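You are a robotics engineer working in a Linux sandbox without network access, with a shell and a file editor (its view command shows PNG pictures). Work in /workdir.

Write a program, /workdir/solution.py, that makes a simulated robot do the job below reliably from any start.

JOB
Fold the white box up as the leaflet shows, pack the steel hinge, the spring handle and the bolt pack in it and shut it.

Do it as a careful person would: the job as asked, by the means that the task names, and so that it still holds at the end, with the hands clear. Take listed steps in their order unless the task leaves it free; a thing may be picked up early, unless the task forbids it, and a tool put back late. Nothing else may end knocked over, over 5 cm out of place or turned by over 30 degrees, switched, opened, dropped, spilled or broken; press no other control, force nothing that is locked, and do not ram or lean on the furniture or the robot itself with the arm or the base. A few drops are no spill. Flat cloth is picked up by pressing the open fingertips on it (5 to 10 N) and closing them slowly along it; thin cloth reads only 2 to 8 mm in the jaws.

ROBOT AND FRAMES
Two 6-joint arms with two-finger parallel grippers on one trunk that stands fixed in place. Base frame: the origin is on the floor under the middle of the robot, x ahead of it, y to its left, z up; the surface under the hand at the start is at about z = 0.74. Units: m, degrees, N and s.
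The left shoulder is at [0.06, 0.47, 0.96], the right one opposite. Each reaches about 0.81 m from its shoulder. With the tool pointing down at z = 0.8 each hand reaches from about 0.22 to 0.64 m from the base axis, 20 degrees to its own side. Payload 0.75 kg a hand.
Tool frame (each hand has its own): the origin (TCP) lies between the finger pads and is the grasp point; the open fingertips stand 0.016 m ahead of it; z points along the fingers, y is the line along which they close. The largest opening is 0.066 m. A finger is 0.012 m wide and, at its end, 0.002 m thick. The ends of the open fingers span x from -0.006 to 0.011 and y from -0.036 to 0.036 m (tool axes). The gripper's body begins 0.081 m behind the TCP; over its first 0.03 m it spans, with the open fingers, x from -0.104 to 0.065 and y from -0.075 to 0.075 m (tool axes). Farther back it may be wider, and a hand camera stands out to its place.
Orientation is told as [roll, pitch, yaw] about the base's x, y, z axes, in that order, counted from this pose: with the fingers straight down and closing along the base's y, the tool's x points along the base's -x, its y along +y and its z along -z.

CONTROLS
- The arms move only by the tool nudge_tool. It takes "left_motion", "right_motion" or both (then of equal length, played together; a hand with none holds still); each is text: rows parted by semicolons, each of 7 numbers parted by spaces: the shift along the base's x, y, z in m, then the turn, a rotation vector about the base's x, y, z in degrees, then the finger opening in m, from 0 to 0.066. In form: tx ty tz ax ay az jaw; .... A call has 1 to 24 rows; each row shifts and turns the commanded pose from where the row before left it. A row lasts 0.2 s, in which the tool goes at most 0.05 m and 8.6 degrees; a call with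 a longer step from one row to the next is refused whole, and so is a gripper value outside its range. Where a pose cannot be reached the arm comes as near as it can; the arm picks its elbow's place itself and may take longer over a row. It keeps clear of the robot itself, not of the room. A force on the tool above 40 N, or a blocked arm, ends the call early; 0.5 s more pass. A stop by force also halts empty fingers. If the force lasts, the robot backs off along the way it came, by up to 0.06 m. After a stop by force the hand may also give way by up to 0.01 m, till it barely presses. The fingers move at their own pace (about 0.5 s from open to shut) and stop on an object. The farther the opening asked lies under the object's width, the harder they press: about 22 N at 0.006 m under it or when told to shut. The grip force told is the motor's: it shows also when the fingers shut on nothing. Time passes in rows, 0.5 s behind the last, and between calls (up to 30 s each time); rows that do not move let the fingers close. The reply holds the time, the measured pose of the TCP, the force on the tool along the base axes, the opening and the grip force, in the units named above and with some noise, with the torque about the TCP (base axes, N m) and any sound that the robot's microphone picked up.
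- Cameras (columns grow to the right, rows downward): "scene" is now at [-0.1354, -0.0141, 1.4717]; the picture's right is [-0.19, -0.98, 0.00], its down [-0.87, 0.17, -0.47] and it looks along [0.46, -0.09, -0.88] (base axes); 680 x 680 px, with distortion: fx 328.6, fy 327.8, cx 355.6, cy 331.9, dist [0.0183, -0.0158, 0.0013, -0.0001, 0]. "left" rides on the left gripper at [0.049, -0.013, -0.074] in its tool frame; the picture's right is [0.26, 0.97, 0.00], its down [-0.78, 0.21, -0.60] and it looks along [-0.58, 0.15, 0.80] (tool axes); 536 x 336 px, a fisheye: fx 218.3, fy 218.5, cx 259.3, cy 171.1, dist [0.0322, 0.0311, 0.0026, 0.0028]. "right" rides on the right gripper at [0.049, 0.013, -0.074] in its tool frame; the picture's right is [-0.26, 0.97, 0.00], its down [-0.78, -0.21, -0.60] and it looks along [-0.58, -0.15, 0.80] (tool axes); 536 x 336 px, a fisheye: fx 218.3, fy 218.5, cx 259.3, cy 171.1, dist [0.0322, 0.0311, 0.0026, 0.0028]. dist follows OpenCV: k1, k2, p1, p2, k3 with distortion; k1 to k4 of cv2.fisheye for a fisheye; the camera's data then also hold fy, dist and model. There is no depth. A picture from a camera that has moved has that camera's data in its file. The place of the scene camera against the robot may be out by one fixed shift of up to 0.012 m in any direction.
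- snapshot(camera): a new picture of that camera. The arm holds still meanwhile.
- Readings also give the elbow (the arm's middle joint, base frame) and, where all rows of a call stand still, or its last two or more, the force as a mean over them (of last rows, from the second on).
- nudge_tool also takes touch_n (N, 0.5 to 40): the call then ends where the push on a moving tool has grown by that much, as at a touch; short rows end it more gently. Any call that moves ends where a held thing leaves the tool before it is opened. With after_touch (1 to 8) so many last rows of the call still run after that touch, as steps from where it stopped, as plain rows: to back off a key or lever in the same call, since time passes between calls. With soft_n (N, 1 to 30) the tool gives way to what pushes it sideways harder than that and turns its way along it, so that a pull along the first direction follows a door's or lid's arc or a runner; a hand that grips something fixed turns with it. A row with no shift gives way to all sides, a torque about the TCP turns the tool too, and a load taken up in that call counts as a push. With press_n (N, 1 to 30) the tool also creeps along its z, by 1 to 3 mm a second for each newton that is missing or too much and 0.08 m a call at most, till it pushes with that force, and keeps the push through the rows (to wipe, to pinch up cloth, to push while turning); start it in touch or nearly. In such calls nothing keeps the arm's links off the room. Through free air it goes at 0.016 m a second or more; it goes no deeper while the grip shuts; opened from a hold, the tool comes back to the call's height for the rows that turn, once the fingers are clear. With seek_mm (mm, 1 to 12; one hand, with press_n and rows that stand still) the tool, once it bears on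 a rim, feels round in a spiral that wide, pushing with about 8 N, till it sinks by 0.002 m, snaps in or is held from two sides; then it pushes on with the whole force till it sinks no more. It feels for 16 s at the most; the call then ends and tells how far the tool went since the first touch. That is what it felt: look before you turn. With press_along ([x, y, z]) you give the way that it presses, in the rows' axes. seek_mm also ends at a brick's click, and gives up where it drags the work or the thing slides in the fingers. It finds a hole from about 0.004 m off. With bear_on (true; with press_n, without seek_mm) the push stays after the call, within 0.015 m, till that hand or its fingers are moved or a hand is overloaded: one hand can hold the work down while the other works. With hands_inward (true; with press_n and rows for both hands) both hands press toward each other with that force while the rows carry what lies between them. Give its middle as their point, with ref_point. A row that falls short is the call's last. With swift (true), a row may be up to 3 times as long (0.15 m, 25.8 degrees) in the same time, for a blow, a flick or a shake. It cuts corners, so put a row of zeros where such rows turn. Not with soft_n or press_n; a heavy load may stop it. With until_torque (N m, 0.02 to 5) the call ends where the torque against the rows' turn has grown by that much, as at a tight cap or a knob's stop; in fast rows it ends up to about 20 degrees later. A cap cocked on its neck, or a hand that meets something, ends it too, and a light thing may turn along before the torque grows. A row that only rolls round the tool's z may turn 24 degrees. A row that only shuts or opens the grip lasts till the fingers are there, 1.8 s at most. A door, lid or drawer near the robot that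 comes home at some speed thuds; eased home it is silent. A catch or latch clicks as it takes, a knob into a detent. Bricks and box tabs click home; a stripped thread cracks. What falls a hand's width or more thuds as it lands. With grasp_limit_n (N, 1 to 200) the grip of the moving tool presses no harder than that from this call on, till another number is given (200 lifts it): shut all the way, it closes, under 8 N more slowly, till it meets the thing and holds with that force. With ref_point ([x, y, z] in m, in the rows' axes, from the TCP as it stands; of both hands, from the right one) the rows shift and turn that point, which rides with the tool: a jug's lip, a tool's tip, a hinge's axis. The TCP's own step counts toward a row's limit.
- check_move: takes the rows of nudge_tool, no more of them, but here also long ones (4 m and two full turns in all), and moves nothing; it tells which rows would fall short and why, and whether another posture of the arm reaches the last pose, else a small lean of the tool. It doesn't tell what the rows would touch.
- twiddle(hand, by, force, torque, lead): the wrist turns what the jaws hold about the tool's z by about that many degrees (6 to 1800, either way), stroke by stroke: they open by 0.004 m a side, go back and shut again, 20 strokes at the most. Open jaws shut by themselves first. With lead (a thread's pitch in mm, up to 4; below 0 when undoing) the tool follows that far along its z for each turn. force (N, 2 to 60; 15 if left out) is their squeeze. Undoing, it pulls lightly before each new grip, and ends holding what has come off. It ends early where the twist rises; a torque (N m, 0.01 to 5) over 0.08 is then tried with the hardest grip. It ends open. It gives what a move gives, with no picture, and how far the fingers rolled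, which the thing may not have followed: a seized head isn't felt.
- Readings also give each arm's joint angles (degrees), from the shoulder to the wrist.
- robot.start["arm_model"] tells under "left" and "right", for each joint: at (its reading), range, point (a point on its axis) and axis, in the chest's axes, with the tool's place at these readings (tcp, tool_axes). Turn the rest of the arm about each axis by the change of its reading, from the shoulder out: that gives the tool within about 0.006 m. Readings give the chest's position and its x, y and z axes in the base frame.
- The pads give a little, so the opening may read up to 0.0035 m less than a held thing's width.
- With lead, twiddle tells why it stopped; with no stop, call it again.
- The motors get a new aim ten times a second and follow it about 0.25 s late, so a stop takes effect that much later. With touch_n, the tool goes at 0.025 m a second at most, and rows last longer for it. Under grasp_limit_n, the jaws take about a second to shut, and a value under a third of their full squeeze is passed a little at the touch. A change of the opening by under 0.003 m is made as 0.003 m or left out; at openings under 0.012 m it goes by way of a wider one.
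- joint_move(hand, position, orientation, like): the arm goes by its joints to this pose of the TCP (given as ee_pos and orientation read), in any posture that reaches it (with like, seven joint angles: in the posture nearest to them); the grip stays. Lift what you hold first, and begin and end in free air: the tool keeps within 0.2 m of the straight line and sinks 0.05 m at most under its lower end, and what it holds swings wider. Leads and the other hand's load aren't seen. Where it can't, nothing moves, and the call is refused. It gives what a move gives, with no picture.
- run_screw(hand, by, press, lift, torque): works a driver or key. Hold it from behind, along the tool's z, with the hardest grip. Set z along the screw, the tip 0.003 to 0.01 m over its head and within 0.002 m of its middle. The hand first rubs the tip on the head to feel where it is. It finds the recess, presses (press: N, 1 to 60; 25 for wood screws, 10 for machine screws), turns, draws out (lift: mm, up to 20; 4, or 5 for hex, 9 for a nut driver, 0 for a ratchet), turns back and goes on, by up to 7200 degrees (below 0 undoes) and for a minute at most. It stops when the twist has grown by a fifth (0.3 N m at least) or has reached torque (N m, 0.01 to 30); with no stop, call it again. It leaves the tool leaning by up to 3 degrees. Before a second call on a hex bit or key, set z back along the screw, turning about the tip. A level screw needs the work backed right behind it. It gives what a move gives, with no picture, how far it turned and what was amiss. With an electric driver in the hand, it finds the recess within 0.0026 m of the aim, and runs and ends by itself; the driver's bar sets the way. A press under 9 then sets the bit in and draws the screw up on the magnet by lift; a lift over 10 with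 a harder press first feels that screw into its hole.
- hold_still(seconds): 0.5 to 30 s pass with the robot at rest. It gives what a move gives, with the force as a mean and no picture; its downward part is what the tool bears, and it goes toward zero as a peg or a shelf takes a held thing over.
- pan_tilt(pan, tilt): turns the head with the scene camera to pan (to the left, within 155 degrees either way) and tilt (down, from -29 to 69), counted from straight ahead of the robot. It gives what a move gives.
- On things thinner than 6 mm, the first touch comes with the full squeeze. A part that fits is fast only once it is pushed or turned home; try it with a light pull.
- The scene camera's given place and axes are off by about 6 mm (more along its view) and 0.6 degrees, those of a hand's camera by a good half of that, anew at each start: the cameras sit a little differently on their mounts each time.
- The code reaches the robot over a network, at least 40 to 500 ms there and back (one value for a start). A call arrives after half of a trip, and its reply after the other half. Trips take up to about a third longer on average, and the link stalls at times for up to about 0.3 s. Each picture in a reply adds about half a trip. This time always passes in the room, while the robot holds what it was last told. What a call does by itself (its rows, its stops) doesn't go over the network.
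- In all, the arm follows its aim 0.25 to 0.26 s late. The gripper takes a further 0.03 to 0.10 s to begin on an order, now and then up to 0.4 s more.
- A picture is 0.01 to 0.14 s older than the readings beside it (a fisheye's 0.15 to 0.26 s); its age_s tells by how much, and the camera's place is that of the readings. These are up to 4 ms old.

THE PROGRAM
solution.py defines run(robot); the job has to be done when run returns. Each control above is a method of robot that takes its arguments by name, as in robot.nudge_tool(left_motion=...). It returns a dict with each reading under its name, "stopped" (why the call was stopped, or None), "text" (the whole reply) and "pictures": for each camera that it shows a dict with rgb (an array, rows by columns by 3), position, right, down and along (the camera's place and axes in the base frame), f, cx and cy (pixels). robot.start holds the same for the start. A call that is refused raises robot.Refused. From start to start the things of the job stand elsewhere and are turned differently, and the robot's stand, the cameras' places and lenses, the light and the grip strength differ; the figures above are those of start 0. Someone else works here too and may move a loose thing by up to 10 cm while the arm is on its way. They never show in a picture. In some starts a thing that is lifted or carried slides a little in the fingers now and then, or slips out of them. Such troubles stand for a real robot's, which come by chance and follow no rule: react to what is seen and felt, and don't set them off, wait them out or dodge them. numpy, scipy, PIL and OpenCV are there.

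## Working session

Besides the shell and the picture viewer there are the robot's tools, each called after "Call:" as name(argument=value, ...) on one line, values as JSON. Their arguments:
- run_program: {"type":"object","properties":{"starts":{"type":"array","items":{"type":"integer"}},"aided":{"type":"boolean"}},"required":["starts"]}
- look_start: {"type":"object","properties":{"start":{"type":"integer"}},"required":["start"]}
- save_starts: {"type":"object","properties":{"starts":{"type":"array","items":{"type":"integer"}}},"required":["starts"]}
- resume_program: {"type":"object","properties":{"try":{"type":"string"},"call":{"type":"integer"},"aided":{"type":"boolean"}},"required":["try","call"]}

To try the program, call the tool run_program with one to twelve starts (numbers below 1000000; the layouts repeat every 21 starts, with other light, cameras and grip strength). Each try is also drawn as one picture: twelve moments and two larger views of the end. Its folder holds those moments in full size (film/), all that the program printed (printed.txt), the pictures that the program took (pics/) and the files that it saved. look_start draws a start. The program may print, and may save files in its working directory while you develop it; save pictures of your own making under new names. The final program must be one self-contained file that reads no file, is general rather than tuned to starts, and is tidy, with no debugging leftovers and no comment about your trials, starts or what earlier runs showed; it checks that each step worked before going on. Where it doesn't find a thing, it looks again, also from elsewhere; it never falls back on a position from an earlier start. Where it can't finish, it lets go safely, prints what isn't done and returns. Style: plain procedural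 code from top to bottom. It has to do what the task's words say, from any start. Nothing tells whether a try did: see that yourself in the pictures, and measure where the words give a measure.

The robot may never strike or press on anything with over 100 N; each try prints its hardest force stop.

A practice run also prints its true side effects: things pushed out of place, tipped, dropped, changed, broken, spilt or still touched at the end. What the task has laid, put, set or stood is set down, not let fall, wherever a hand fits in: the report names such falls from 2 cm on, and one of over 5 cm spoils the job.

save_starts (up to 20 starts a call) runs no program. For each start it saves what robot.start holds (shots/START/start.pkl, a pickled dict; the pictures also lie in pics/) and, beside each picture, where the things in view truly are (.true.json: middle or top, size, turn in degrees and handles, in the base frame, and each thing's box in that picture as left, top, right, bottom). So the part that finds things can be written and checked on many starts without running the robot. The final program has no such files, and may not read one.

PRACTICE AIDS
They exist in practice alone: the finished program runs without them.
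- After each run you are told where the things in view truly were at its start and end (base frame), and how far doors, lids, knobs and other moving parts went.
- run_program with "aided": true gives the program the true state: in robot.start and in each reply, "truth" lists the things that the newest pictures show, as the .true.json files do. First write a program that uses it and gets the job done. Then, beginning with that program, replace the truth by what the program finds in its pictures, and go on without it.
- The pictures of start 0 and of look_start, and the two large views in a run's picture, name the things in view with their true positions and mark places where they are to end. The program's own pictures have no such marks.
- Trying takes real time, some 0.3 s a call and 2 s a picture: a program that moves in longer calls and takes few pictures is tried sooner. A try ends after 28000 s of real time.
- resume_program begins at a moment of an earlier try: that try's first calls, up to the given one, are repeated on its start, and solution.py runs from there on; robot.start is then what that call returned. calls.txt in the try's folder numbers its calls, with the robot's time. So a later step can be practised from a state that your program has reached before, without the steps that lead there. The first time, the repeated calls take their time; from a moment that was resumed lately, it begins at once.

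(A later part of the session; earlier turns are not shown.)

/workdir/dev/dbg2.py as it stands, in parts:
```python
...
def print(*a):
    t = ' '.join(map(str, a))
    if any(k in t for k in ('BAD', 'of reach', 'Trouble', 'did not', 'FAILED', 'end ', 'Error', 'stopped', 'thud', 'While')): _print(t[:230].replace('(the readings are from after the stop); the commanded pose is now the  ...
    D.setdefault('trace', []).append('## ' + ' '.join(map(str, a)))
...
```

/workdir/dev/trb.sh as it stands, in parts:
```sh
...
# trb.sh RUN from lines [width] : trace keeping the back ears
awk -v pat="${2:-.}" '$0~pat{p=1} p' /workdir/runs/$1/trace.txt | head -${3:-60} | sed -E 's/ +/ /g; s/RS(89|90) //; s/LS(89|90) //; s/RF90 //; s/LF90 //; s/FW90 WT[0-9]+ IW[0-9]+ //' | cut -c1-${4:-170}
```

```bash
cd /workdir/dev; cat ../runs/085_start531/trace.txt | sed -E 's/RS(89|90|91) //; s/LS(89|90) //; s/RF90 //; s/LF90 //; s/FW90 WT[0-9]+ IW[0-9]+ //' | cut -c1-170 | sed -n '4,6p;20,60p'
```

```text
423   s315 n257 a74 RB90 LB98 BW29 LID30 LW65 RW77 FL71 | l 96,-5,25 e 1,-5,3 F 2,4,2 j0 L-42 | r -181,-12,37 e -1,-2,-1 F -2,2,3 j0 L51
424   s322 n254 a75 RB90 LB98 BW90 LID32 LW65 RW77 FL71 | l 90,-8,23 e 8,-8,1 F 3,3,2 j0 L-42 | r -83,-16,44 e 1,-5,6 F -3,2,4 j0 L52
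426   s322 n254 a75 RB90 LB98 BW42 LID31 LW65 RW77 FL71 | l 129,-2,81 e -1,-2,1 F -1,-5,-4 j0 L-42 | r -250,-10,91 e -1,0,1 F 2,-3,-6 j0 L52
443   s322 n258 a78 RB90 LB98 BW69 LID53 LW103 RW117 FL71 | l -42,39,148 e -16,16,-2 F -7,1,0 j66 L-7 | r -40,-54,138 e -14,-33,-1 F -6,-3,3 j66 L50
444   s322 n258 a78 RB90 LB109 BW72 LID56 LW102 RW117 FL71 | l -28,39,141 e -15,16,-0 F -4,1,1 j66 L-8 | r -26,-54,130 e -12,-32,0 F -6,-1,4 j66 L50
445   s327 n259 a78 LS92 RB90 LB130 BW76 LID55 LW103 RW117 FL71 | l -13,34,132 e -12,11,2 F -3,0,1 j66 L-8 | r -15,-56,126 e -11,-35,6 F -10,-1,8 j66 L52
446   s337 n255 a77 LS92 RB89 LB132 BW78 LID55 LW103 RW118 FL71 | l -0,29,124 e -11,5,9 F -3,1,3 j66 L-9 | r -1,-58,123 e -9,-35,18 F -9,-1,14 j66 L54
447   s350 n248 a77 LS92 RB89 LB130 BW79 LID55 LW105 RW110 FL71 | l 8,32,113 e -12,-1,15 F -5,-3,5 j66 L-9 | r 15,-59,119 e -1,-26,30 F -12,1,21 j66 L55
448   s350 n248 a77 LS91 RB89 LB99 BW81 LID55 LW88 RW89 FL71 | l -17,124,172 e -2,-2,3 F -0,-0,-4 j66 L-8 | r -23,-124,153 e -1,-0,-6 F -1,1,-2 j66 L51
450   s350 n248 a77 LS91 RB89 LB99 BW81 LID55 LW88 RW89 FL71 | l 225,158,225 e -1,-2,5 F -1,-4,-1 j66 L-4 | r -453,-12,241 e -2,4,1 F 2,-3,1 j66 L8
## 451 look s -1,0,-1 BW~80 LID~56 | s350 n248 a77 LS91 RB89 LB99 BW81 LID55 LW88 RW89 FL71
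## == tuck_flap 451
## 452 look s 1,-0,1 BW~84 LID~48 FL~74 | s350 n248 a77 LS91 RB89 LB99 BW81 LID55 LW88 RW89 FL71
453   s350 n248 a77 LS91 RB89 LB99 BW81 LID55 LW88 RW89 FL71 | l 30,8,177 e -0,-2,1 F 4,5,-1 j66 L9 | r -125,-9,67 e 0,1,-3 F -4,3,2 j0 L30
455   s353 n247 a77 RB89 LB99 BW83 LID58 LW88 RW89 FL71 | l 47,8,143 e -1,-2,2 F -2,-2,2 j66 L9 | r -93,-12,16 e -4,-2,-6 F -8,5,2 j0 L29
456   s353 n247 a77 RB90 LB99 BW90 LID59 LW88 RW89 FL71 | l 55,8,123 e -1,-2,3 F -5,-6,-0 j66 L5 | r -90,-12,17 e -4,-2,-5 F -7,3,1 j0 L29
457   s355 n246 a77 RB90 LB99 BW90 LID59 LW88 RW89 FL82 | l 45,7,112 e 0,-3,2 F -4,-6,-2 j54 L-1 | r -88,-13,16 e -6,-3,-6 F -9,4,3 j0 L29
458   s356 n245 a77 RB90 LB99 BW90 LID61 LW88 RW89 FL114 | l 38,5,107 e 3,-5,4 F -1,-3,0 j45 L-6 | r -87,-14,14 e -8,-4,-8 F -10,4,3 j0 L29
459   s357 n245 a77 RB90 LB99 BW86 LID68 LW88 RW89 FL121 | l 36,4,101 e 4,-6,4 F -0,-4,1 j42 L-9 | r -86,-15,13 e -9,-5,-9 F -12,5,2 j0 L28
460   s358 n246 a77 RB90 LB99 BW86 LID74 LW88 RW89 FL121 | l 40,4,88 e 4,-6,3 F 0,-5,0 j42 L-15 | r -86,-15,13 e -9,-5,-9 F -10,5,2 j0 L28
461   s358 n246 a77 RB90 LB99 BW86 LID81 LW88 RW89 FL122 | l 44,4,71 e 5,-6,1 F 2,0,4 j42 L-21 | r -86,-16,13 e -9,-6,-9 F -9,4,2 j0 L28
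462   s358 n246 a77 RB90 LB99 BW87 LID86 LW88 RW88 FL122 | l 46,4,58 e 5,-6,3 F 4,0,5 j42 L-26 | r -86,-16,13 e -9,-5,-9 F -9,3,1 j0 L28
463   s359 n242 a78 RB90 LB99 BW88 LID84 LW88 RW89 FL93 | l 50,6,64 e -4,-4,4 F 3,4,3 j66 L-10 | r -89,-8,16 e -1,2,-6 F 7,-5,-4 j0 L29
464   s359 n242 a78 RB90 LB99 BW90 LID85 LW88 RW88 FL94 | l 53,6,62 e -4,-4,5 F 2,4,3 j66 L-5 | r -122,-8,55 e -2,2,-5 F 6,-4,-4 j0 L29
465   s359 n242 a78 RB90 LB99 BW90 LID85 LW88 RW88 FL94 | l 67,9,130 e -1,-1,3 F -1,-1,-5 j66 L-5 | r -152,-8,116 e -1,2,-4 F 5,-4,-2 j0 L29
466   s359 n242 a78 RB90 LB99 BW90 LID85 LW88 RW88 FL94 | l 203,161,225 e -1,-1,5 F -2,-4,-1 j66 L-4 | r -481,13,242 e -1,2,2 F 2,-4,1 j66 L8
## 467 look s -1,-0,-0 BW~84 LID~90 FL~60 | s359 n242 a78 RB90 LB99 BW90 LID85 LW88 RW88 FL94
## == press_lid 467
468   s359 n242 a78 RB90 LB99 BW90 LID85 LW88 RW88 FL94 | l 45,-2,114 e 1,-1,4 F 3,5,1 j0 L-10
470   s359 n242 a78 RB90 LB99 BW89 LID91 LW88 RW88 FL89 | l 44,-2,57 e -1,-2,2 F -0,-1,3 j0 L-10
472   s359 n242 a78 RB90 LB99 BW89 LID92 LW88 RW88 FL89 | l 44,-3,122 e -1,-3,2 F -0,-1,-4 j0 L-10
473   s359 n242 a78 RB90 LB99 BW89 LID92 LW88 RW88 FL89 | l 192,160,226 e -1,-2,6 F -2,-4,0 j66 L-4
## 474 look s -1,-1,-0 BW~88 LID~90 FL~94 | s359 n242 a78 RB90 LB99 BW89 LID92 LW88 RW88 FL89
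## end 474 s359 n242 a78 RB90 LB99 BW89 LID92 LW88 RW88 FL89 click, click
```

```bash
cd /workdir/dev; ./mk2.py; python3 -c "print([s%21 for s in (840,862,884,906,928,953,976,998,1020,1035,1069,1091)])"
```

```text
[0, 1, 2, 3, 4, 8, 10, 11, 12, 6, 19, 20]
```

Call:
run_program(starts=[840,862,884,906,928,953,976,998,1020,1035,1069,1091], aided=true)

```text
start 840: the program ran to its end; ended at 972 s after 450 calls; force stops 0; side effects: none; picture: runs/086_start840/film.png
truly, at the start (base frame, m): white box middle [0.38, -0.182, 0.741], turned 129.0 degrees; steel hinge middle [0.465, 0.036, 0.749], turned -128.0 degrees; white box inside top [0.378, -0.183, 0.743], turned 129.0 degrees; spring handle middle [0.573, 0.006, 0.752], turned -145.0 degrees; bolt pack middle [0.629, -0.087, 0.75], turned -159.0 degrees; white box right front ear middle [0.393, -0.026, 0.741], turned to -0.0 degrees (shut 90.0, open 0.0); white box right side middle [0.309, -0.093, 0.741], turned to -0.0 degrees (shut 90.0, open 0.0); white box back wall middle [0.295, -0.249, 0.741], turned to -0.0 degrees (shut 90.0, open 0.0); white box wall top middle [0.488, -0.095, 0.741], turned to -0.0 degrees (shut 90.0, open 0.0); white box left side middle [0.45, -0.27, 0.741], turned to -0.0 degrees (shut 90.0, open 0.0); white box front wall middle [0.464, -0.114, 0.741], turned to -0.0 degrees (shut 90.0, open 0.0); white box inner wall middle [0.511, -0.077, 0.741], turned to -0.0 degrees (shut 90.0, open 0.0); white box left back ear middle [0.366, -0.337, 0.741], turned to 0.0 degrees (shut 90.0, open 0.0); white box right back ear middle [0.225, -0.16, 0.741], turned to 0.0 degrees (shut 90.0, open 0.0); white box left front ear middle [0.534, -0.203,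 0.741], turned to -0.0 degrees (shut 90.0, open 0.0); white box lid middle [0.215, -0.313, 0.741], turned to 0.0 degrees (shut 90.0, open 0.0)
truly, at the end (base frame, m): white box middle [0.406, 0.021, 0.741], turned 166.0 degrees; white box inside top [0.405, 0.019, 0.743], turned 166.0 degrees; bolt pack middle [0.383, 0.049, 0.753], turned -103.0 degrees; white box right front ear middle [0.368, 0.111, 0.768], turned to 89.6 degrees (shut 90.0, open 0.0); leaflet middle [0.538, -0.493, 0.873], turned -141.0 degrees; white box wall top middle [0.424, 0.097, 0.795], turned to 81.9 degrees (shut 90.0, open 0.0); white box front wall middle [0.425, 0.1, 0.768], turned to 89.5 degrees (shut 90.0, open 0.0); white box inner wall middle [0.423, 0.094, 0.769], turned to 97.3 degrees (shut 90.0, open 0.0); white box right lid wing middle [0.325, 0.039, 0.775], turned to 87.9 degrees (shut 90.0, open 0.0); white box right side middle [0.321, 0.042, 0.768], turned to 89.2 degrees (shut 90.0, open 0.0); white box left front ear middle [0.48, 0.084, 0.768], turned to 89.6 degrees (shut 90.0, open 0.0); white box lid middle [0.404, 0.016, 0.795], turned to 89.5 degrees (shut 90.0, open 0.0); white box back wall middle [0.386, -0.058, 0.768], turned to 89.8 degrees (shut 90.0, open 0.0); white box right back ear middle [0.331, -0.041, 0.768], turned to 90.0 degrees (shut 90.0, open 0.0); white box left back ear middle [0.443, -0.069, 0.768], turned to 90.0 degrees (shut 90.0, open 0.0); white box left side middle [0.49, 0.0, 0.768], turned to 89.2 degrees (shut 90.0, open 0.0)
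truly, parts that move: white box right front ear turns from 90 (shut) to 0 (open) degrees: -0 at the start, -10.4 to 138.7 on the way, 89.6 at the end; white box right side turns from 90 (shut) to 0 (open) degrees: -0 at the start, -2 to 139.7 on the way, 89.2 at the end; white box back wall turns from 90 (shut) to 0 (open) degrees: -0 at the start, -0.3 to 90.5 on the way, 89.8 at the end; white box wall top turns from 90 (shut) to 0 (open) degrees: -0 at the start, -0 to 100.9 on the way, 81.9 at the end; white box left side turns from 90 (shut) to 0 (open) degrees: -0 at the start, -0 to 138 on the way, 89.2 at the end; white box front wall turns from 90 (shut) to 0 (open) degrees: -0 at the start, -0 to 90.6 on the way, 89.5 at the end; white box inner wall turns from 90 (shut) to 0 (open) degrees: -0 at the start, -0 to 110.3 on the way, 97.3 at the end; white box left back ear turns from 90 (shut) to 0 (open) degrees: 0 at the start, -6.8 to 152.1 on the way, 90 at the end
   !! 359 ['stopped in row 4 (right hand): the held thing left the tool; the commanded pose is now the measured one']
end 450 s302 n272 a76 RS89 LS89 RF90 LF90 RB90 LB90 FW90 WT82 IW97 BW90 LID90 LW87 RW88 FL96 click, click

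start 862: the program ran to its end; ended at 981 s after 429 calls; force stops 0; side effects: none; picture: runs/086_start862/film.png
truly, at the start (base frame, m): white box middle [0.393, -0.219, 0.741], turned 132.0 degrees; steel hinge middle [0.417, 0.062, 0.749], turned -133.0 degrees; white box inside top [0.392, -0.22, 0.743], turned 132.0 degrees; spring handle middle [0.554, -0.001, 0.752], turned -154.0 degrees; bolt pack middle [0.638, -0.125, 0.75], turned -98.0 degrees; white box left side middle [0.469, -0.304, 0.741], turned to -0.0 degrees (shut 90.0, open 0.0); white box back wall middle [0.313, -0.291, 0.741], turned to -0.0 degrees (shut 90.0, open 0.0); white box left back ear middle [0.388, -0.375, 0.741], turned to 0.0 degrees (shut 90.0, open 0.0); white box front wall middle [0.474, -0.147, 0.741], turned to -0.0 degrees (shut 90.0, open 0.0); white box right side middle [0.318, -0.135, 0.741], turned to -0.0 degrees (shut 90.0, open 0.0); white box left front ear middle [0.549, -0.232, 0.741], turned to -0.0 degrees (shut 90.0, open 0.0); white box right back ear middle [0.238, -0.206, 0.741], turned to 0.0 degrees (shut 90.0, open 0.0); white box wall top middle [0.496, -0.127, 0.741], turned to -0.0 degrees (shut 90.0, open 0.0); white box lid middle [0.236, -0.36, 0.741], turned to 0.0 degrees (shut 90.0, open 0.0); leaflet middle [0.561, -0.478, 0.873], turned -138.0 degrees; white box inner wall middle [0.518, -0.108, 0.741], turned to -0.0 degrees (shut 90.0, open 0.0)
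truly, at the end (base frame, m): steel hinge middle [0.369, 0.047, 0.752], turned 82.0 degrees; bolt pack middle [0.429, 0.045, 0.753], turned -93.0 degrees; white box right front ear middle [0.358, 0.114, 0.768], turned to 89.6 degrees (shut 90.0, open 0.0); white box wall top middle [0.414, 0.103, 0.795], turned to 84.5 degrees (shut 90.0, open 0.0); white box front wall middle [0.415, 0.107, 0.768], turned to 89.5 degrees (shut 90.0, open 0.0); white box inner wall middle [0.414, 0.1, 0.769], turned to 94.7 degrees (shut 90.0, open 0.0); leaflet middle [0.561, -0.478, 0.873], turned -138.0 degrees; white box right lid wing middle [0.319, 0.04, 0.774], turned to 88.0 degrees (shut 90.0, open 0.0); white box right side middle [0.315, 0.042, 0.768], turned to 89.5 degrees (shut 90.0, open 0.0); white box lid middle [0.399, 0.022, 0.795], turned to 89.6 degrees (shut 90.0, open 0.0); white box left side middle [0.485, 0.01, 0.768], turned to 89.6 degrees (shut 90.0, open 0.0); white box back wall middle [0.385, -0.054, 0.768], turned to 90.3 degrees (shut 90.0, open 0.0)
truly, parts that move: white box left side turns from 90 (shut) to 0 (open) degrees: -0 at the start, -0 to 138 on the way, 89.6 at the end; white box back wall turns from 90 (shut) to 0 (open) degrees: -0 at the start, -0.4 to 90.5 on the way, 90.3 at the end; white box left back ear turns from 90 (shut) to 0 (open) degrees: 0 at the start, -7 to 150.4 on the way, 89.8 at the end; white box front wall turns from 90 (shut) to 0 (open) degrees: -0 at the start, -0 to 90.6 on the way, 89.5 at the end; white box right side turns from 90 (shut) to 0 (open) degrees: -0 at the start, -2.4 to 140.8 on the way, 89.5 at the end; white box left front ear turns from 90 (shut) to 0 (open) degrees: -0 at the start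, -7 to 144.7 on the way, 89.6 at the end; white box right back ear turns from 90 (shut) to 0 (open) degrees: 0 at the start, -12.7 to 152.3 on the way, 90 at the end; white box wall top turns from 90 (shut) to 0 (open) degrees: -0 at the start, -0 to 101.9 on the way, 84.5 at the end
   !! 268 ['stopped in row 2 (left hand): the held thing left the tool; the commanded pose is now the measured one']
end 429 s301 n264 a79 RS90 LS90 RF90 LF90 RB90 LB90 FW90 WT84 IW95 BW90 LID90 LW88 RW88 FL94 click, click

start 884: the program ran to its end; ended at 1074 s after 483 calls; force stops 1, the hardest at 40 N; side effects: none; picture: runs/086_start884/film.png
truly, at the start (base frame, m): white box middle [0.26, -0.173, 0.741], turned 137.0 degrees; steel hinge middle [0.456, 0.068, 0.749], turned -119.0 degrees; white box inside top [0.259, -0.174, 0.743], turned 137.0 degrees; spring handle middle [0.527, 0.034, 0.752], turned -145.0 degrees; bolt pack middle [0.521, -0.081, 0.75], turned -112.0 degrees; white box left side middle [0.343, -0.25, 0.741], turned to -0.0 degrees (shut 90.0, open 0.0); white box left front ear middle [0.416, -0.171, 0.741], turned to -0.0 degrees (shut 90.0, open 0.0); white box left back ear middle [0.27, -0.329, 0.741], turned to 0.0 degrees (shut 90.0, open 0.0); white box front wall middle [0.334, -0.094, 0.741], turned to -0.0 degrees (shut 90.0, open 0.0); white box back wall middle [0.187, -0.253, 0.741], turned to -0.0 degrees (shut 90.0, open 0.0); white box wall top middle [0.354, -0.072, 0.741], turned to -0.0 degrees (shut 90.0, open 0.0); white box right front ear middle [0.25, -0.017, 0.741], turned to -0.0 degrees (shut 90.0, open 0.0); white box inner wall middle [0.374, -0.05, 0.741], turned to -0.0 degrees (shut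 90.0, open 0.0); white box left lid wing middle [0.19, -0.4, 0.741], turned to 0.0 degrees (shut 90.0, open 0.0); white box right side middle [0.177, -0.096, 0.741], turned to -0.0 degrees (shut 90.0, open 0.0); white box lid middle [0.117, -0.328, 0.741], turned to 0.0 degrees (shut 90.0, open 0.0)
truly, at the end (base frame, m): white box middle [0.402, 0.027, 0.741], turned 171.0 degrees; steel hinge middle [0.369, 0.049, 0.752], turned 82.0 degrees; bolt pack middle [0.429, 0.041, 0.753], turned -100.0 degrees; leaflet middle [0.511, -0.518, 0.873], turned -139.0 degrees; white box right front ear middle [0.357, 0.114, 0.768], turned to 89.6 degrees (shut 90.0, open 0.0); white box wall top middle [0.414, 0.105, 0.795], turned to 81.4 degrees (shut 90.0, open 0.0); white box front wall middle [0.415, 0.108, 0.768], turned to 89.5 degrees (shut 90.0, open 0.0); white box inner wall middle [0.414, 0.101, 0.769], turned to 97.7 degrees (shut 90.0, open 0.0); white box right lid wing middle [0.32, 0.039, 0.774], turned to 87.9 degrees (shut 90.0, open 0.0); white box right side middle [0.316, 0.041, 0.768], turned to 89.2 degrees (shut 90.0, open 0.0); white box lid middle [0.401, 0.023, 0.794], turned to 90.0 degrees (shut 90.0, open 0.0); white box left side middle [0.488, 0.014, 0.768], turned to 89.2 degrees (shut 90.0, open 0.0); white box back wall middle [0.39, -0.053, 0.768], turned to 90.2 degrees (shut 90.0, open 0.0)
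truly, parts that move: white box left side turns from 90 (shut) to 0 (open) degrees: -0 at the start, -0 to 138.3 on the way, 89.2 at the end; white box left front ear turns from 90 (shut) to 0 (open) degrees: -0 at the start, -7.4 to 146.2 on the way, 89.6 at the end; white box left back ear turns from 90 (shut) to 0 (open) degrees: 0 at the start, -7.4 to 150.8 on the way, 89.9 at the end; white box front wall turns from 90 (shut) to 0 (open) degrees: -0 at the start, -0.2 to 90.6 on the way, 89.5 at the end; white box back wall turns from 90 (shut) to 0 (open) degrees: -0 at the start, -1.3 to 90.5 on the way, 90.2 at the end; white box wall top turns from 90 (shut) to 0 (open) degrees: -0 at the start, -0 to 101.9 on the way, 81.4 at the end; white box right front ear turns from 90 (shut) to 0 (open) degrees: -0 at the start, -9.2 to 139.7 on the way, 89.6 at the end; white box inner wall turns from 90 (shut) to 0 (open) degrees: -0 at the start, -0 to 110.7 on the way, 97.7 at the end
   !! 96 ['stopped in row 8 (right hand): the force on the tool passed its limit at 40 N ']
Trouble while trying to tow: stopped in row 8 (right hand): the force on the tool passed its limit at 40 N 
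   !! 309 ['stopped in row 2 (left hand): the held thing left the tool; the commanded pose is now the measured one']
end 483 s303 n265 a81 RS89 LS89 RF90 LF90 RB90 LB90 FW90 WT81 IW98 BW90 LID90 LW87 RW88 FL94 click, click

start 906: the program ran to its end; ended at 1033 s after 463 calls; force stops 0; side effects: none; picture: runs/086_start906/film.png
truly, at the start (base frame, m): white box middle [0.341, -0.291, 0.741], turned 134.0 degrees; steel hinge middle [0.477, 0.04, 0.749], turned -159.0 degrees; white box inside top [0.34, -0.292, 0.743], turned 134.0 degrees; spring handle middle [0.52, -0.04, 0.752], turned -131.0 degrees; bolt pack middle [0.642, -0.121, 0.75], turned -121.0 degrees; white box left side middle [0.42, -0.373, 0.741], turned to -0.0 degrees (shut 90.0, open 0.0); white box back wall middle [0.263, -0.366, 0.741], turned to -0.0 degrees (shut 90.0, open 0.0); white box left back ear middle [0.342, -0.447, 0.741], turned to 0.0 degrees (shut 90.0, open 0.0); white box right front ear middle [0.341, -0.135, 0.741], turned to -0.0 degrees (shut 90.0, open 0.0); white box front wall middle [0.419, -0.216, 0.741], turned to -0.0 degrees (shut 90.0, open 0.0); white box left front ear middle [0.497, -0.298, 0.741], turned to -0.0 degrees (shut 90.0, open 0.0); leaflet middle [0.585, -0.447, 0.873], turned -141.0 degrees; white box wall top middle [0.441, -0.195, 0.741], turned to -0.0 degrees (shut 90.0, open 0.0); white box right side middle [0.263, -0.209, 0.741], turned to -0.0 degrees (shut 90.0, open 0.0); white box inner wall middle [0.462, -0.175, 0.741], turned to -0.0 degrees (shut 90.0, open 0.0); white box right back ear middle [0.185, -0.284, 0.741], turned to 0.0 degrees (shut 90.0, open 0.0)
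truly, at the end (base frame, m): white box middle [0.397, 0.024, 0.741], turned 166.0 degrees; steel hinge middle [0.435, 0.04, 0.752], turned 76.0 degrees; white box wall top middle [0.415, 0.1, 0.795], turned to 82.0 degrees (shut 90.0, open 0.0); white box front wall middle [0.416, 0.103, 0.768], turned to 89.5 degrees (shut 90.0, open 0.0); white box inner wall middle [0.415, 0.096, 0.769], turned to 97.2 degrees (shut 90.0, open 0.0); white box right lid wing middle [0.316, 0.042, 0.774], turned to 87.9 degrees (shut 90.0, open 0.0); white box right side middle [0.312, 0.044, 0.768], turned to 89.2 degrees (shut 90.0, open 0.0); leaflet middle [0.585, -0.447, 0.873], turned -141.0 degrees; white box lid middle [0.396, 0.019, 0.794], turned to 90.0 degrees (shut 90.0, open 0.0); white box back wall middle [0.378, -0.056, 0.768], turned to 90.1 degrees (shut 90.0, open 0.0); white box left side middle [0.481, 0.003, 0.768], turned to 89.2 degrees (shut 90.0, open 0.0)
truly, parts that move: white box left side turns from 90 (shut) to 0 (open) degrees: -0 at the start, -0 to 138.1 on the way, 89.2 at the end; white box back wall turns from 90 (shut) to 0 (open) degrees: -0 at the start, -0.6 to 90.5 on the way, 90.1 at the end; white box left back ear turns from 90 (shut) to 0 (open) degrees: 0 at the start, -7.1 to 151.1 on the way, 89.6 at the end; white box right front ear turns from 90 (shut) to 0 (open) degrees: -0 at the start, -11 to 137.6 on the way, 89.6 at the end; white box front wall turns from 90 (shut) to 0 (open) degrees: -0 at the start, -0 to 90.6 on the way, 89.5 at the end; white box left front ear turns from 90 (shut) to 0 (open) degrees: -0 at the start, -7.1 to 145.1 on the way, 89.6 at the end; white box wall top turns from 90 (shut) to 0 (open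) degrees: -0 at the start, -0 to 100.3 on the way, 82 at the end; white box right side turns from 90 (shut) to 0 (open) degrees: -0 at the start, -2.6 to 140 on the way, 89.2 at the end
   !! 303 ['stopped in row 3 (left hand): the held thing left the tool; the commanded pose is now the measured one']
end 463 s298 n264 a76 RS89 LS89 RF90 LF90 RB90 LB90 FW90 WT82 IW97 BW90 LID90 LW87 RW88 FL95 click, click

start 928: the program ran to its end; ended at 1133 s after 469 calls; force stops 0; side effects: none; picture: runs/086_start928/film.png
truly, at the start (base frame, m): white box middle [0.332, -0.27, 0.741], turned 110.0 degrees; steel hinge middle [0.505, 0.082, 0.749], turned -147.0 degrees; white box inside top [0.33, -0.271, 0.743], turned 110.0 degrees; spring handle middle [0.381, 0.016, 0.752], turned -164.0 degrees; bolt pack middle [0.503, -0.056, 0.75], turned -135.0 degrees; white box left front ear middle [0.471, -0.34, 0.741], turned to -0.0 degrees (shut 90.0, open 0.0); leaflet middle [0.481, -0.535, 0.873], turned -131.0 degrees; white box front wall middle [0.434, -0.234, 0.741], turned to -0.0 degrees (shut 90.0, open 0.0); white box wall top middle [0.462, -0.224, 0.741], turned to -0.0 degrees (shut 90.0, open 0.0); white box left side middle [0.37, -0.377, 0.741], turned to -0.0 degrees (shut 90.0, open 0.0); white box inner wall middle [0.49, -0.214, 0.741], turned to -0.0 degrees (shut 90.0, open 0.0); white box right side middle [0.294, -0.164, 0.741], turned to -0.0 degrees (shut 90.0, open 0.0); white box right front ear middle [0.395, -0.128, 0.741], turned to -0.0 degrees (shut 90.0, open 0.0); white box left back ear middle [0.269, -0.413, 0.741], turned to 0.0 degrees (shut 90.0, open 0.0); white box back wall middle [0.23, -0.307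, 0.741], turned to -0.0 degrees (shut 90.0, open 0.0); white box right back ear middle [0.193, -0.2, 0.741], turned to 0.0 degrees (shut 90.0, open 0.0)
truly, at the end (base frame, m): steel hinge middle [0.371, 0.043, 0.752], turned -104.0 degrees; bolt pack middle [0.433, 0.035, 0.753], turned -103.0 degrees; leaflet middle [0.481, -0.535, 0.873], turned -131.0 degrees; white box right front ear middle [0.364, 0.11, 0.768], turned to 89.6 degrees (shut 90.0, open 0.0); white box wall top middle [0.42, 0.098, 0.795], turned to 83.0 degrees (shut 90.0, open 0.0); white box front wall middle [0.421, 0.101, 0.768], turned to 89.5 degrees (shut 90.0, open 0.0); white box inner wall middle [0.419, 0.094, 0.769], turned to 96.1 degrees (shut 90.0, open 0.0); white box right lid wing middle [0.321, 0.038, 0.774], turned to 88.0 degrees (shut 90.0, open 0.0); white box right side middle [0.318, 0.041, 0.768], turned to 89.5 degrees (shut 90.0, open 0.0); white box lid middle [0.401, 0.017, 0.794], turned to 89.9 degrees (shut 90.0, open 0.0); white box back wall middle [0.384, -0.058, 0.768], turned to 90.3 degrees (shut 90.0, open 0.0); white box left side middle [0.487, 0.001, 0.768], turned to 89.2 degrees (shut 90.0, open 0.0)
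truly, parts that move: white box left front ear turns from 90 (shut) to 0 (open) degrees: -0 at the start, -5.5 to 146 on the way, 89.6 at the end; white box front wall turns from 90 (shut) to 0 (open) degrees: -0 at the start, -0 to 90.5 on the way, 89.5 at the end; white box wall top turns from 90 (shut) to 0 (open) degrees: -0 at the start, -0 to 100.8 on the way, 83 at the end; white box left side turns from 90 (shut) to 0 (open) degrees: -0 at the start, -0 to 137.3 on the way, 89.2 at the end; white box inner wall turns from 90 (shut) to 0 (open) degrees: -0 at the start, -0 to 109.8 on the way, 96.1 at the end; white box right side turns from 90 (shut) to 0 (open) degrees: -0 at the start, -2.2 to 141.8 on the way, 89.5 at the end; white box right front ear turns from 90 (shut) to 0 (open) degrees: -0 at the start, -14.9 to 137.6 on the way, 89.6 at the end; white box left back ear turns from 90 (shut) to 0 (open) degrees: 0 at the start, -5.5 to 149.3 on the way, 89.9 at the end
   !! 173 ["right hand out of reach, approached as far as the arm can: row 1 (row 1: the arm can't take that pose from this posture; short by 0.0 m and 3.0 degrees)"]
   !! 309 ['stopped in row 2 (left hand): the held thing left the tool; the commanded pose is now the measured one']
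end 469 s299 n269 a77 RS90 LS89 RF90 LF90 RB90 LB90 FW90 WT83 IW96 BW90 LID90 LW87 RW88 FL94 click, click

start 953: the program ran to its end; ended at 1006 s after 467 calls; force stops 0; side effects: none; picture: runs/086_start953/film.png
truly, at the start (base frame, m): white box middle [0.338, -0.276, 0.741], turned 103.0 degrees; steel hinge middle [0.517, 0.076, 0.749], turned -129.0 degrees; white box inside top [0.336, -0.276, 0.743], turned 103.0 degrees; spring handle middle [0.555, -0.022, 0.752], turned -148.0 degrees; bolt pack middle [0.608, -0.114, 0.75], turned -102.0 degrees; white box right side middle [0.313, -0.165, 0.741], turned to -0.0 degrees (shut 90.0, open 0.0); white box right front ear middle [0.418, -0.142, 0.741], turned to -0.0 degrees (shut 90.0, open 0.0); white box right back ear middle [0.208, -0.189, 0.741], turned to 0.0 degrees (shut 90.0, open 0.0); white box left side middle [0.362, -0.386, 0.741], turned to -0.0 degrees (shut 90.0, open 0.0); white box left back ear middle [0.257, -0.41, 0.741], turned to 0.0 degrees (shut 90.0, open 0.0); white box back wall middle [0.232, -0.3, 0.741], turned to -0.0 degrees (shut 90.0, open 0.0); white box left front ear middle [0.467, -0.363, 0.741], turned to -0.0 degrees (shut 90.0, open 0.0); white box front wall middle [0.443, -0.252, 0.741], turned to -0.0 degrees (shut 90.0, open 0.0); white box wall top middle [0.473, -0.246, 0.741], turned to -0.0 degrees (shut 90.0, open 0.0); leaflet middle [0.614, -0.398, 0.873], turned -128.0 degrees; white box inner wall middle [0.501, -0.239, 0.741], turned to -0.0 degrees (shut 90.0, open 0.0)
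truly, at the end (base frame, m): white box middle [0.405, 0.025, 0.741], turned 166.0 degrees; steel hinge middle [0.444, 0.042, 0.752], turned -105.0 degrees; spring handle middle [0.408, -0.01, 0.755], turned 167.0 degrees; bolt pack middle [0.38, 0.052, 0.753], turned -96.0 degrees; white box right front ear middle [0.368, 0.115, 0.768], turned to 89.6 degrees (shut 90.0, open 0.0); white box wall top middle [0.424, 0.101, 0.795], turned to 83.5 degrees (shut 90.0, open 0.0); white box front wall middle [0.425, 0.104, 0.768], turned to 89.5 degrees (shut 90.0, open 0.0); white box inner wall middle [0.423, 0.097, 0.769], turned to 95.7 degrees (shut 90.0, open 0.0); white box right lid wing middle [0.324, 0.043, 0.774], turned to 87.9 degrees (shut 90.0, open 0.0); white box right side middle [0.321, 0.045, 0.768], turned to 89.2 degrees (shut 90.0, open 0.0); white box lid middle [0.404, 0.02, 0.794], turned to 89.9 degrees (shut 90.0, open 0.0); leaflet middle [0.614, -0.398, 0.873], turned -128.0 degrees; white box back wall middle [0.386, -0.054, 0.768], turned to 90.5 degrees (shut 90.0, open 0.0); white box left side middle [0.489, 0.004, 0.768], turned to 89.2 degrees (shut 90.0, open 0.0); white box left back ear middle [0.442, -0.065, 0.768], turned to 90.9 degrees (shut 90.0, open 0.0)
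truly, parts that move: white box right side turns from 90 (shut) to 0 (open) degrees: -0 at the start, -1.2 to 140.6 on the way, 89.2 at the end; white box right front ear turns from 90 (shut) to 0 (open) degrees: -0 at the start, -12.4 to 138.3 on the way, 89.6 at the end; white box right back ear turns from 90 (shut) to 0 (open) degrees: 0 at the start, -12.4 to 150.2 on the way, 90 at the end; white box left side turns from 90 (shut) to 0 (open) degrees: -0 at the start, -0 to 137.3 on the way, 89.2 at the end; white box left back ear turns from 90 (shut) to 0 (open) degrees: 0 at the start, -5.5 to 151.8 on the way, 90.9 at the end; white box back wall turns from 90 (shut) to 0 (open) degrees: -0 at the start, -0.7 to 90.5 on the way, 90.5 at the end; white box left front ear turns from 90 (shut) to 0 (open) degrees: -0 at the start, -5.6 to 146.9 on the way, 89.6 at the end; white box front wall turns from 90 (shut) to 0 (open) degrees: -0 at the start, -0 to 90.6 on the way, 89.5 at the end
   !! 46 ['stopped in row 4 (left hand): the held thing left the tool; the commanded pose is now the measured one']
   !! 407 ['right hand out of reach, approached as far as the arm can: row 2 (row 2: joint 2 at its end (1 is at the shoulder); short by 0.0 m and 0.0 degrees)']
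end 467 s304 n269 a76 RS89 LS89 RF90 LF90 RB90 LB91 FW90 WT84 IW96 BW90 LID90 LW87 RW88 FL95 click, click

start 976: the program ran to its end; ended at 994 s after 439 calls; force stops 0; side effects: none; picture: runs/086_start976/film.png
truly, at the start (base frame, m): white box middle [0.354, -0.209, 0.741], turned 145.0 degrees; steel hinge middle [0.363, 0.011, 0.749], turned -115.0 degrees; white box inside top [0.353, -0.211, 0.743], turned 145.0 degrees; spring handle middle [0.484, 0.043, 0.752], turned -123.0 degrees; bolt pack middle [0.587, -0.056, 0.75], turned -158.0 degrees; white box right front ear middle [0.324, -0.056, 0.741], turned to -0.0 degrees (shut 90.0, open 0.0); white box inner wall middle [0.451, -0.073, 0.741], turned to -0.0 degrees (shut 90.0, open 0.0); white box left back ear middle [0.384, -0.362, 0.741], turned to 0.0 degrees (shut 90.0, open 0.0); white box wall top middle [0.434, -0.097, 0.741], turned to -0.0 degrees (shut 90.0, open 0.0); white box left side middle [0.446, -0.275, 0.741], turned to -0.0 degrees (shut 90.0, open 0.0); white box back wall middle [0.291, -0.297, 0.741], turned to -0.0 degrees (shut 90.0, open 0.0); white box front wall middle [0.417, -0.121, 0.741], turned to -0.0 degrees (shut 90.0, open 0.0); white box right side middle [0.262, -0.143, 0.741], turned to -0.0 degrees (shut 90.0, open 0.0); white box left lid wing middle [0.313, -0.443, 0.741], turned to 0.0 degrees (shut 90.0, open 0.0); white box left front ear middle [0.508, -0.187, 0.741], turned to -0.0 degrees (shut 90.0, open 0.0); leaflet middle [0.641, -0.421, 0.873], turned -134.0 degrees
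truly, at the end (base frame, m): white box middle [0.402, 0.018, 0.741], turned 167.0 degrees; steel hinge middle [0.441, 0.036, 0.752], turned 77.0 degrees; spring handle middle [0.396, -0.017, 0.755], turned -14.0 degrees; bolt pack middle [0.377, 0.041, 0.753], turned -103.0 degrees; white box right front ear middle [0.365, 0.107, 0.768], turned to 89.6 degrees (shut 90.0, open 0.0); white box wall top middle [0.421, 0.094, 0.795], turned to 83.9 degrees (shut 90.0, open 0.0); white box front wall middle [0.421, 0.097, 0.768], turned to 89.5 degrees (shut 90.0, open 0.0); white box inner wall middle [0.42, 0.09, 0.769], turned to 95.3 degrees (shut 90.0, open 0.0); white box right lid wing middle [0.322, 0.035, 0.774], turned to 87.9 degrees (shut 90.0, open 0.0); white box right side middle [0.318, 0.038, 0.768], turned to 89.2 degrees (shut 90.0, open 0.0); white box lid middle [0.401, 0.013, 0.795], turned to 89.9 degrees (shut 90.0, open 0.0); leaflet middle [0.641, -0.421, 0.873], turned -134.0 degrees; white box back wall middle [0.384, -0.062, 0.768], turned to 89.8 degrees (shut 90.0, open 0.0); white box left side middle [0.487, -0.002, 0.768], turned to 89.2 degrees (shut 90.0, open 0.0)
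truly, parts that move: white box right front ear turns from 90 (shut) to 0 (open) degrees: -0 at the start, -10 to 137.5 on the way, 89.6 at the end; white box inner wall turns from 90 (shut) to 0 (open) degrees: -0 at the start, -0 to 111 on the way, 95.3 at the end; white box left back ear turns from 90 (shut) to 0 (open) degrees: 0 at the start, -8.6 to 149.5 on the way, 90 at the end; white box wall top turns from 90 (shut) to 0 (open) degrees: -0 at the start, -0 to 100.4 on the way, 83.9 at the end; white box left side turns from 90 (shut) to 0 (open) degrees: -0 at the start, -0 to 138.8 on the way, 89.2 at the end; white box back wall turns from 90 (shut) to 0 (open) degrees: -0 at the start, -1.2 to 90.5 on the way, 89.8 at the end; white box front wall turns from 90 (shut) to 0 (open) degrees: -0 at the start, -0 to 90.6 on the way, 89.5 at the end; white box right side turns from 90 (shut) to 0 (open) degrees: -0 at the start, -8.1 to 139.5 on the way, 89.2 at the end
end 439 s297 n272 a77 RS89 LS89 RF90 LF90 RB90 LB90 FW90 WT84 IW95 BW90 LID90 LW87 RW88 FL95 click, click

start 998: the program ran to its end; ended at 1052 s after 454 calls; force stops 0; side effects: none; picture: runs/086_start998/film.png
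truly, at the start (base frame, m): white box middle [0.403, -0.241, 0.741], turned 127.0 degrees; steel hinge middle [0.481, 0.034, 0.749], turned -133.0 degrees; white box inside top [0.402, -0.242, 0.743], turned 127.0 degrees; spring handle middle [0.573, 0.019, 0.752], turned -152.0 degrees; bolt pack middle [0.631, -0.068, 0.75], turned -112.0 degrees; white box back wall middle [0.317, -0.306, 0.741], turned to -0.0 degrees (shut 90.0, open 0.0); white box left side middle [0.471, -0.332, 0.741], turned to -0.0 degrees (shut 90.0, open 0.0); white box front wall middle [0.49, -0.176, 0.741], turned to -0.0 degrees (shut 90.0, open 0.0); white box right side middle [0.335, -0.151, 0.741], turned to -0.0 degrees (shut 90.0, open 0.0); white box left back ear middle [0.385, -0.396, 0.741], turned to 0.0 degrees (shut 90.0, open 0.0); white box wall top middle [0.514, -0.158, 0.741], turned to -0.0 degrees (shut 90.0, open 0.0); white box left front ear middle [0.557, -0.267, 0.741], turned to -0.0 degrees (shut 90.0, open 0.0); white box right back ear middle [0.249, -0.215, 0.741], turned to 0.0 degrees (shut 90.0, open 0.0); white box right front ear middle [0.422, -0.086, 0.741], turned to -0.0 degrees (shut 90.0, open 0.0); white box inner wall middle [0.537, -0.141, 0.741], turned to -0.0 degrees (shut 90.0, open 0.0); white box lid middle [0.234, -0.368, 0.741], turned to 0.0 degrees (shut 90.0, open 0.0)
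truly, at the end (base frame, m): white box middle [0.405, 0.026, 0.741], turned 166.0 degrees; steel hinge middle [0.446, 0.043, 0.752], turned -102.0 degrees; spring handle middle [0.407, -0.012, 0.755], turned -14.0 degrees; bolt pack middle [0.382, 0.044, 0.753], turned -98.0 degrees; white box right front ear middle [0.368, 0.115, 0.768], turned to 89.6 degrees (shut 90.0, open 0.0); white box wall top middle [0.424, 0.102, 0.795], turned to 84.0 degrees (shut 90.0, open 0.0); white box front wall middle [0.425, 0.105, 0.768], turned to 89.5 degrees (shut 90.0, open 0.0); white box inner wall middle [0.423, 0.098, 0.769], turned to 95.2 degrees (shut 90.0, open 0.0); white box right lid wing middle [0.325, 0.044, 0.774], turned to 88.0 degrees (shut 90.0, open 0.0); white box right side middle [0.321, 0.046, 0.768], turned to 89.4 degrees (shut 90.0, open 0.0); leaflet middle [0.609, -0.446, 0.873], turned -142.0 degrees; white box lid middle [0.404, 0.021, 0.794], turned to 89.9 degrees (shut 90.0, open 0.0); white box back wall middle [0.386, -0.053, 0.768], turned to 90.4 degrees (shut 90.0, open 0.0); white box left side middle [0.49, 0.005, 0.768], turned to 89.2 degrees (shut 90.0, open 0.0)
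truly, parts that move: white box back wall turns from 90 (shut) to 0 (open) degrees: -0 at the start, -0.9 to 90.5 on the way, 90.4 at the end; white box left side turns from 90 (shut) to 0 (open) degrees: -0 at the start, -0 to 138 on the way, 89.2 at the end; white box front wall turns from 90 (shut) to 0 (open) degrees: -0 at the start, -0.1 to 90.8 on the way, 89.5 at the end; white box right side turns from 90 (shut) to 0 (open) degrees: -0 at the start, -5.8 to 139.7 on the way, 89.4 at the end; white box left back ear turns from 90 (shut) to 0 (open) degrees: 0 at the start, -6.9 to 149 on the way, 88.4 at the end; white box wall top turns from 90 (shut) to 0 (open) degrees: -0 at the start, -0 to 102 on the way, 84 at the end; white box left front ear turns from 90 (shut) to 0 (open) degrees: -0 at the start, -6.9 to 144.1 on the way, 89.6 at the end; white box right back ear turns from 90 (shut) to 0 (open) degrees: 0 at the start, -10.4 to 152.3 on the way, 90.1 at the end
   !! 64 ['stopped in row 1 (left hand): the held thing left the tool; the commanded pose is now the measured one']
end 454 s305 n268 a76 RS89 LS89 RF90 LF90 RB90 LB88 FW90 WT84 IW95 BW90 LID90 LW87 RW88 FL94 click, click

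start 1020: the program ran to its end; ended at 1169 s after 526 calls; force stops 0; side effects: none; picture: runs/086_start1020/film.png
truly, at the start (base frame, m): white box middle [0.296, -0.248, 0.741], turned 126.0 degrees; steel hinge middle [0.484, 0.035, 0.749], turned -138.0 degrees; white box inside top [0.295, -0.249, 0.743], turned 126.0 degrees; spring handle middle [0.564, 0.015, 0.752], turned -126.0 degrees; bolt pack middle [0.594, -0.097, 0.75], turned -150.0 degrees; white box right front ear middle [0.316, -0.093, 0.741], turned to -0.0 degrees (shut 90.0, open 0.0); white box inner wall middle [0.432, -0.149, 0.741], turned to -0.0 degrees (shut 90.0, open 0.0); white box wall top middle [0.408, -0.167, 0.741], turned to -0.0 degrees (shut 90.0, open 0.0); white box front wall middle [0.384, -0.184, 0.741], turned to -0.0 degrees (shut 90.0, open 0.0); white box right side middle [0.229, -0.156, 0.741], turned to -0.0 degrees (shut 90.0, open 0.0); leaflet middle [0.553, -0.49, 0.873], turned -137.0 degrees; white box left side middle [0.363, -0.339, 0.741], turned to -0.0 degrees (shut 90.0, open 0.0); white box left front ear middle [0.449, -0.276, 0.741], turned to -0.0 degrees (shut 90.0, open 0.0); white box left back ear middle [0.276, -0.403, 0.741], turned to 0.0 degrees (shut 90.0, open 0.0); white box back wall middle [0.208, -0.312, 0.741], turned to -0.0 degrees (shut 90.0, open 0.0); white box right back ear middle [0.143, -0.22, 0.741], turned to 0.0 degrees (shut 90.0, open 0.0)
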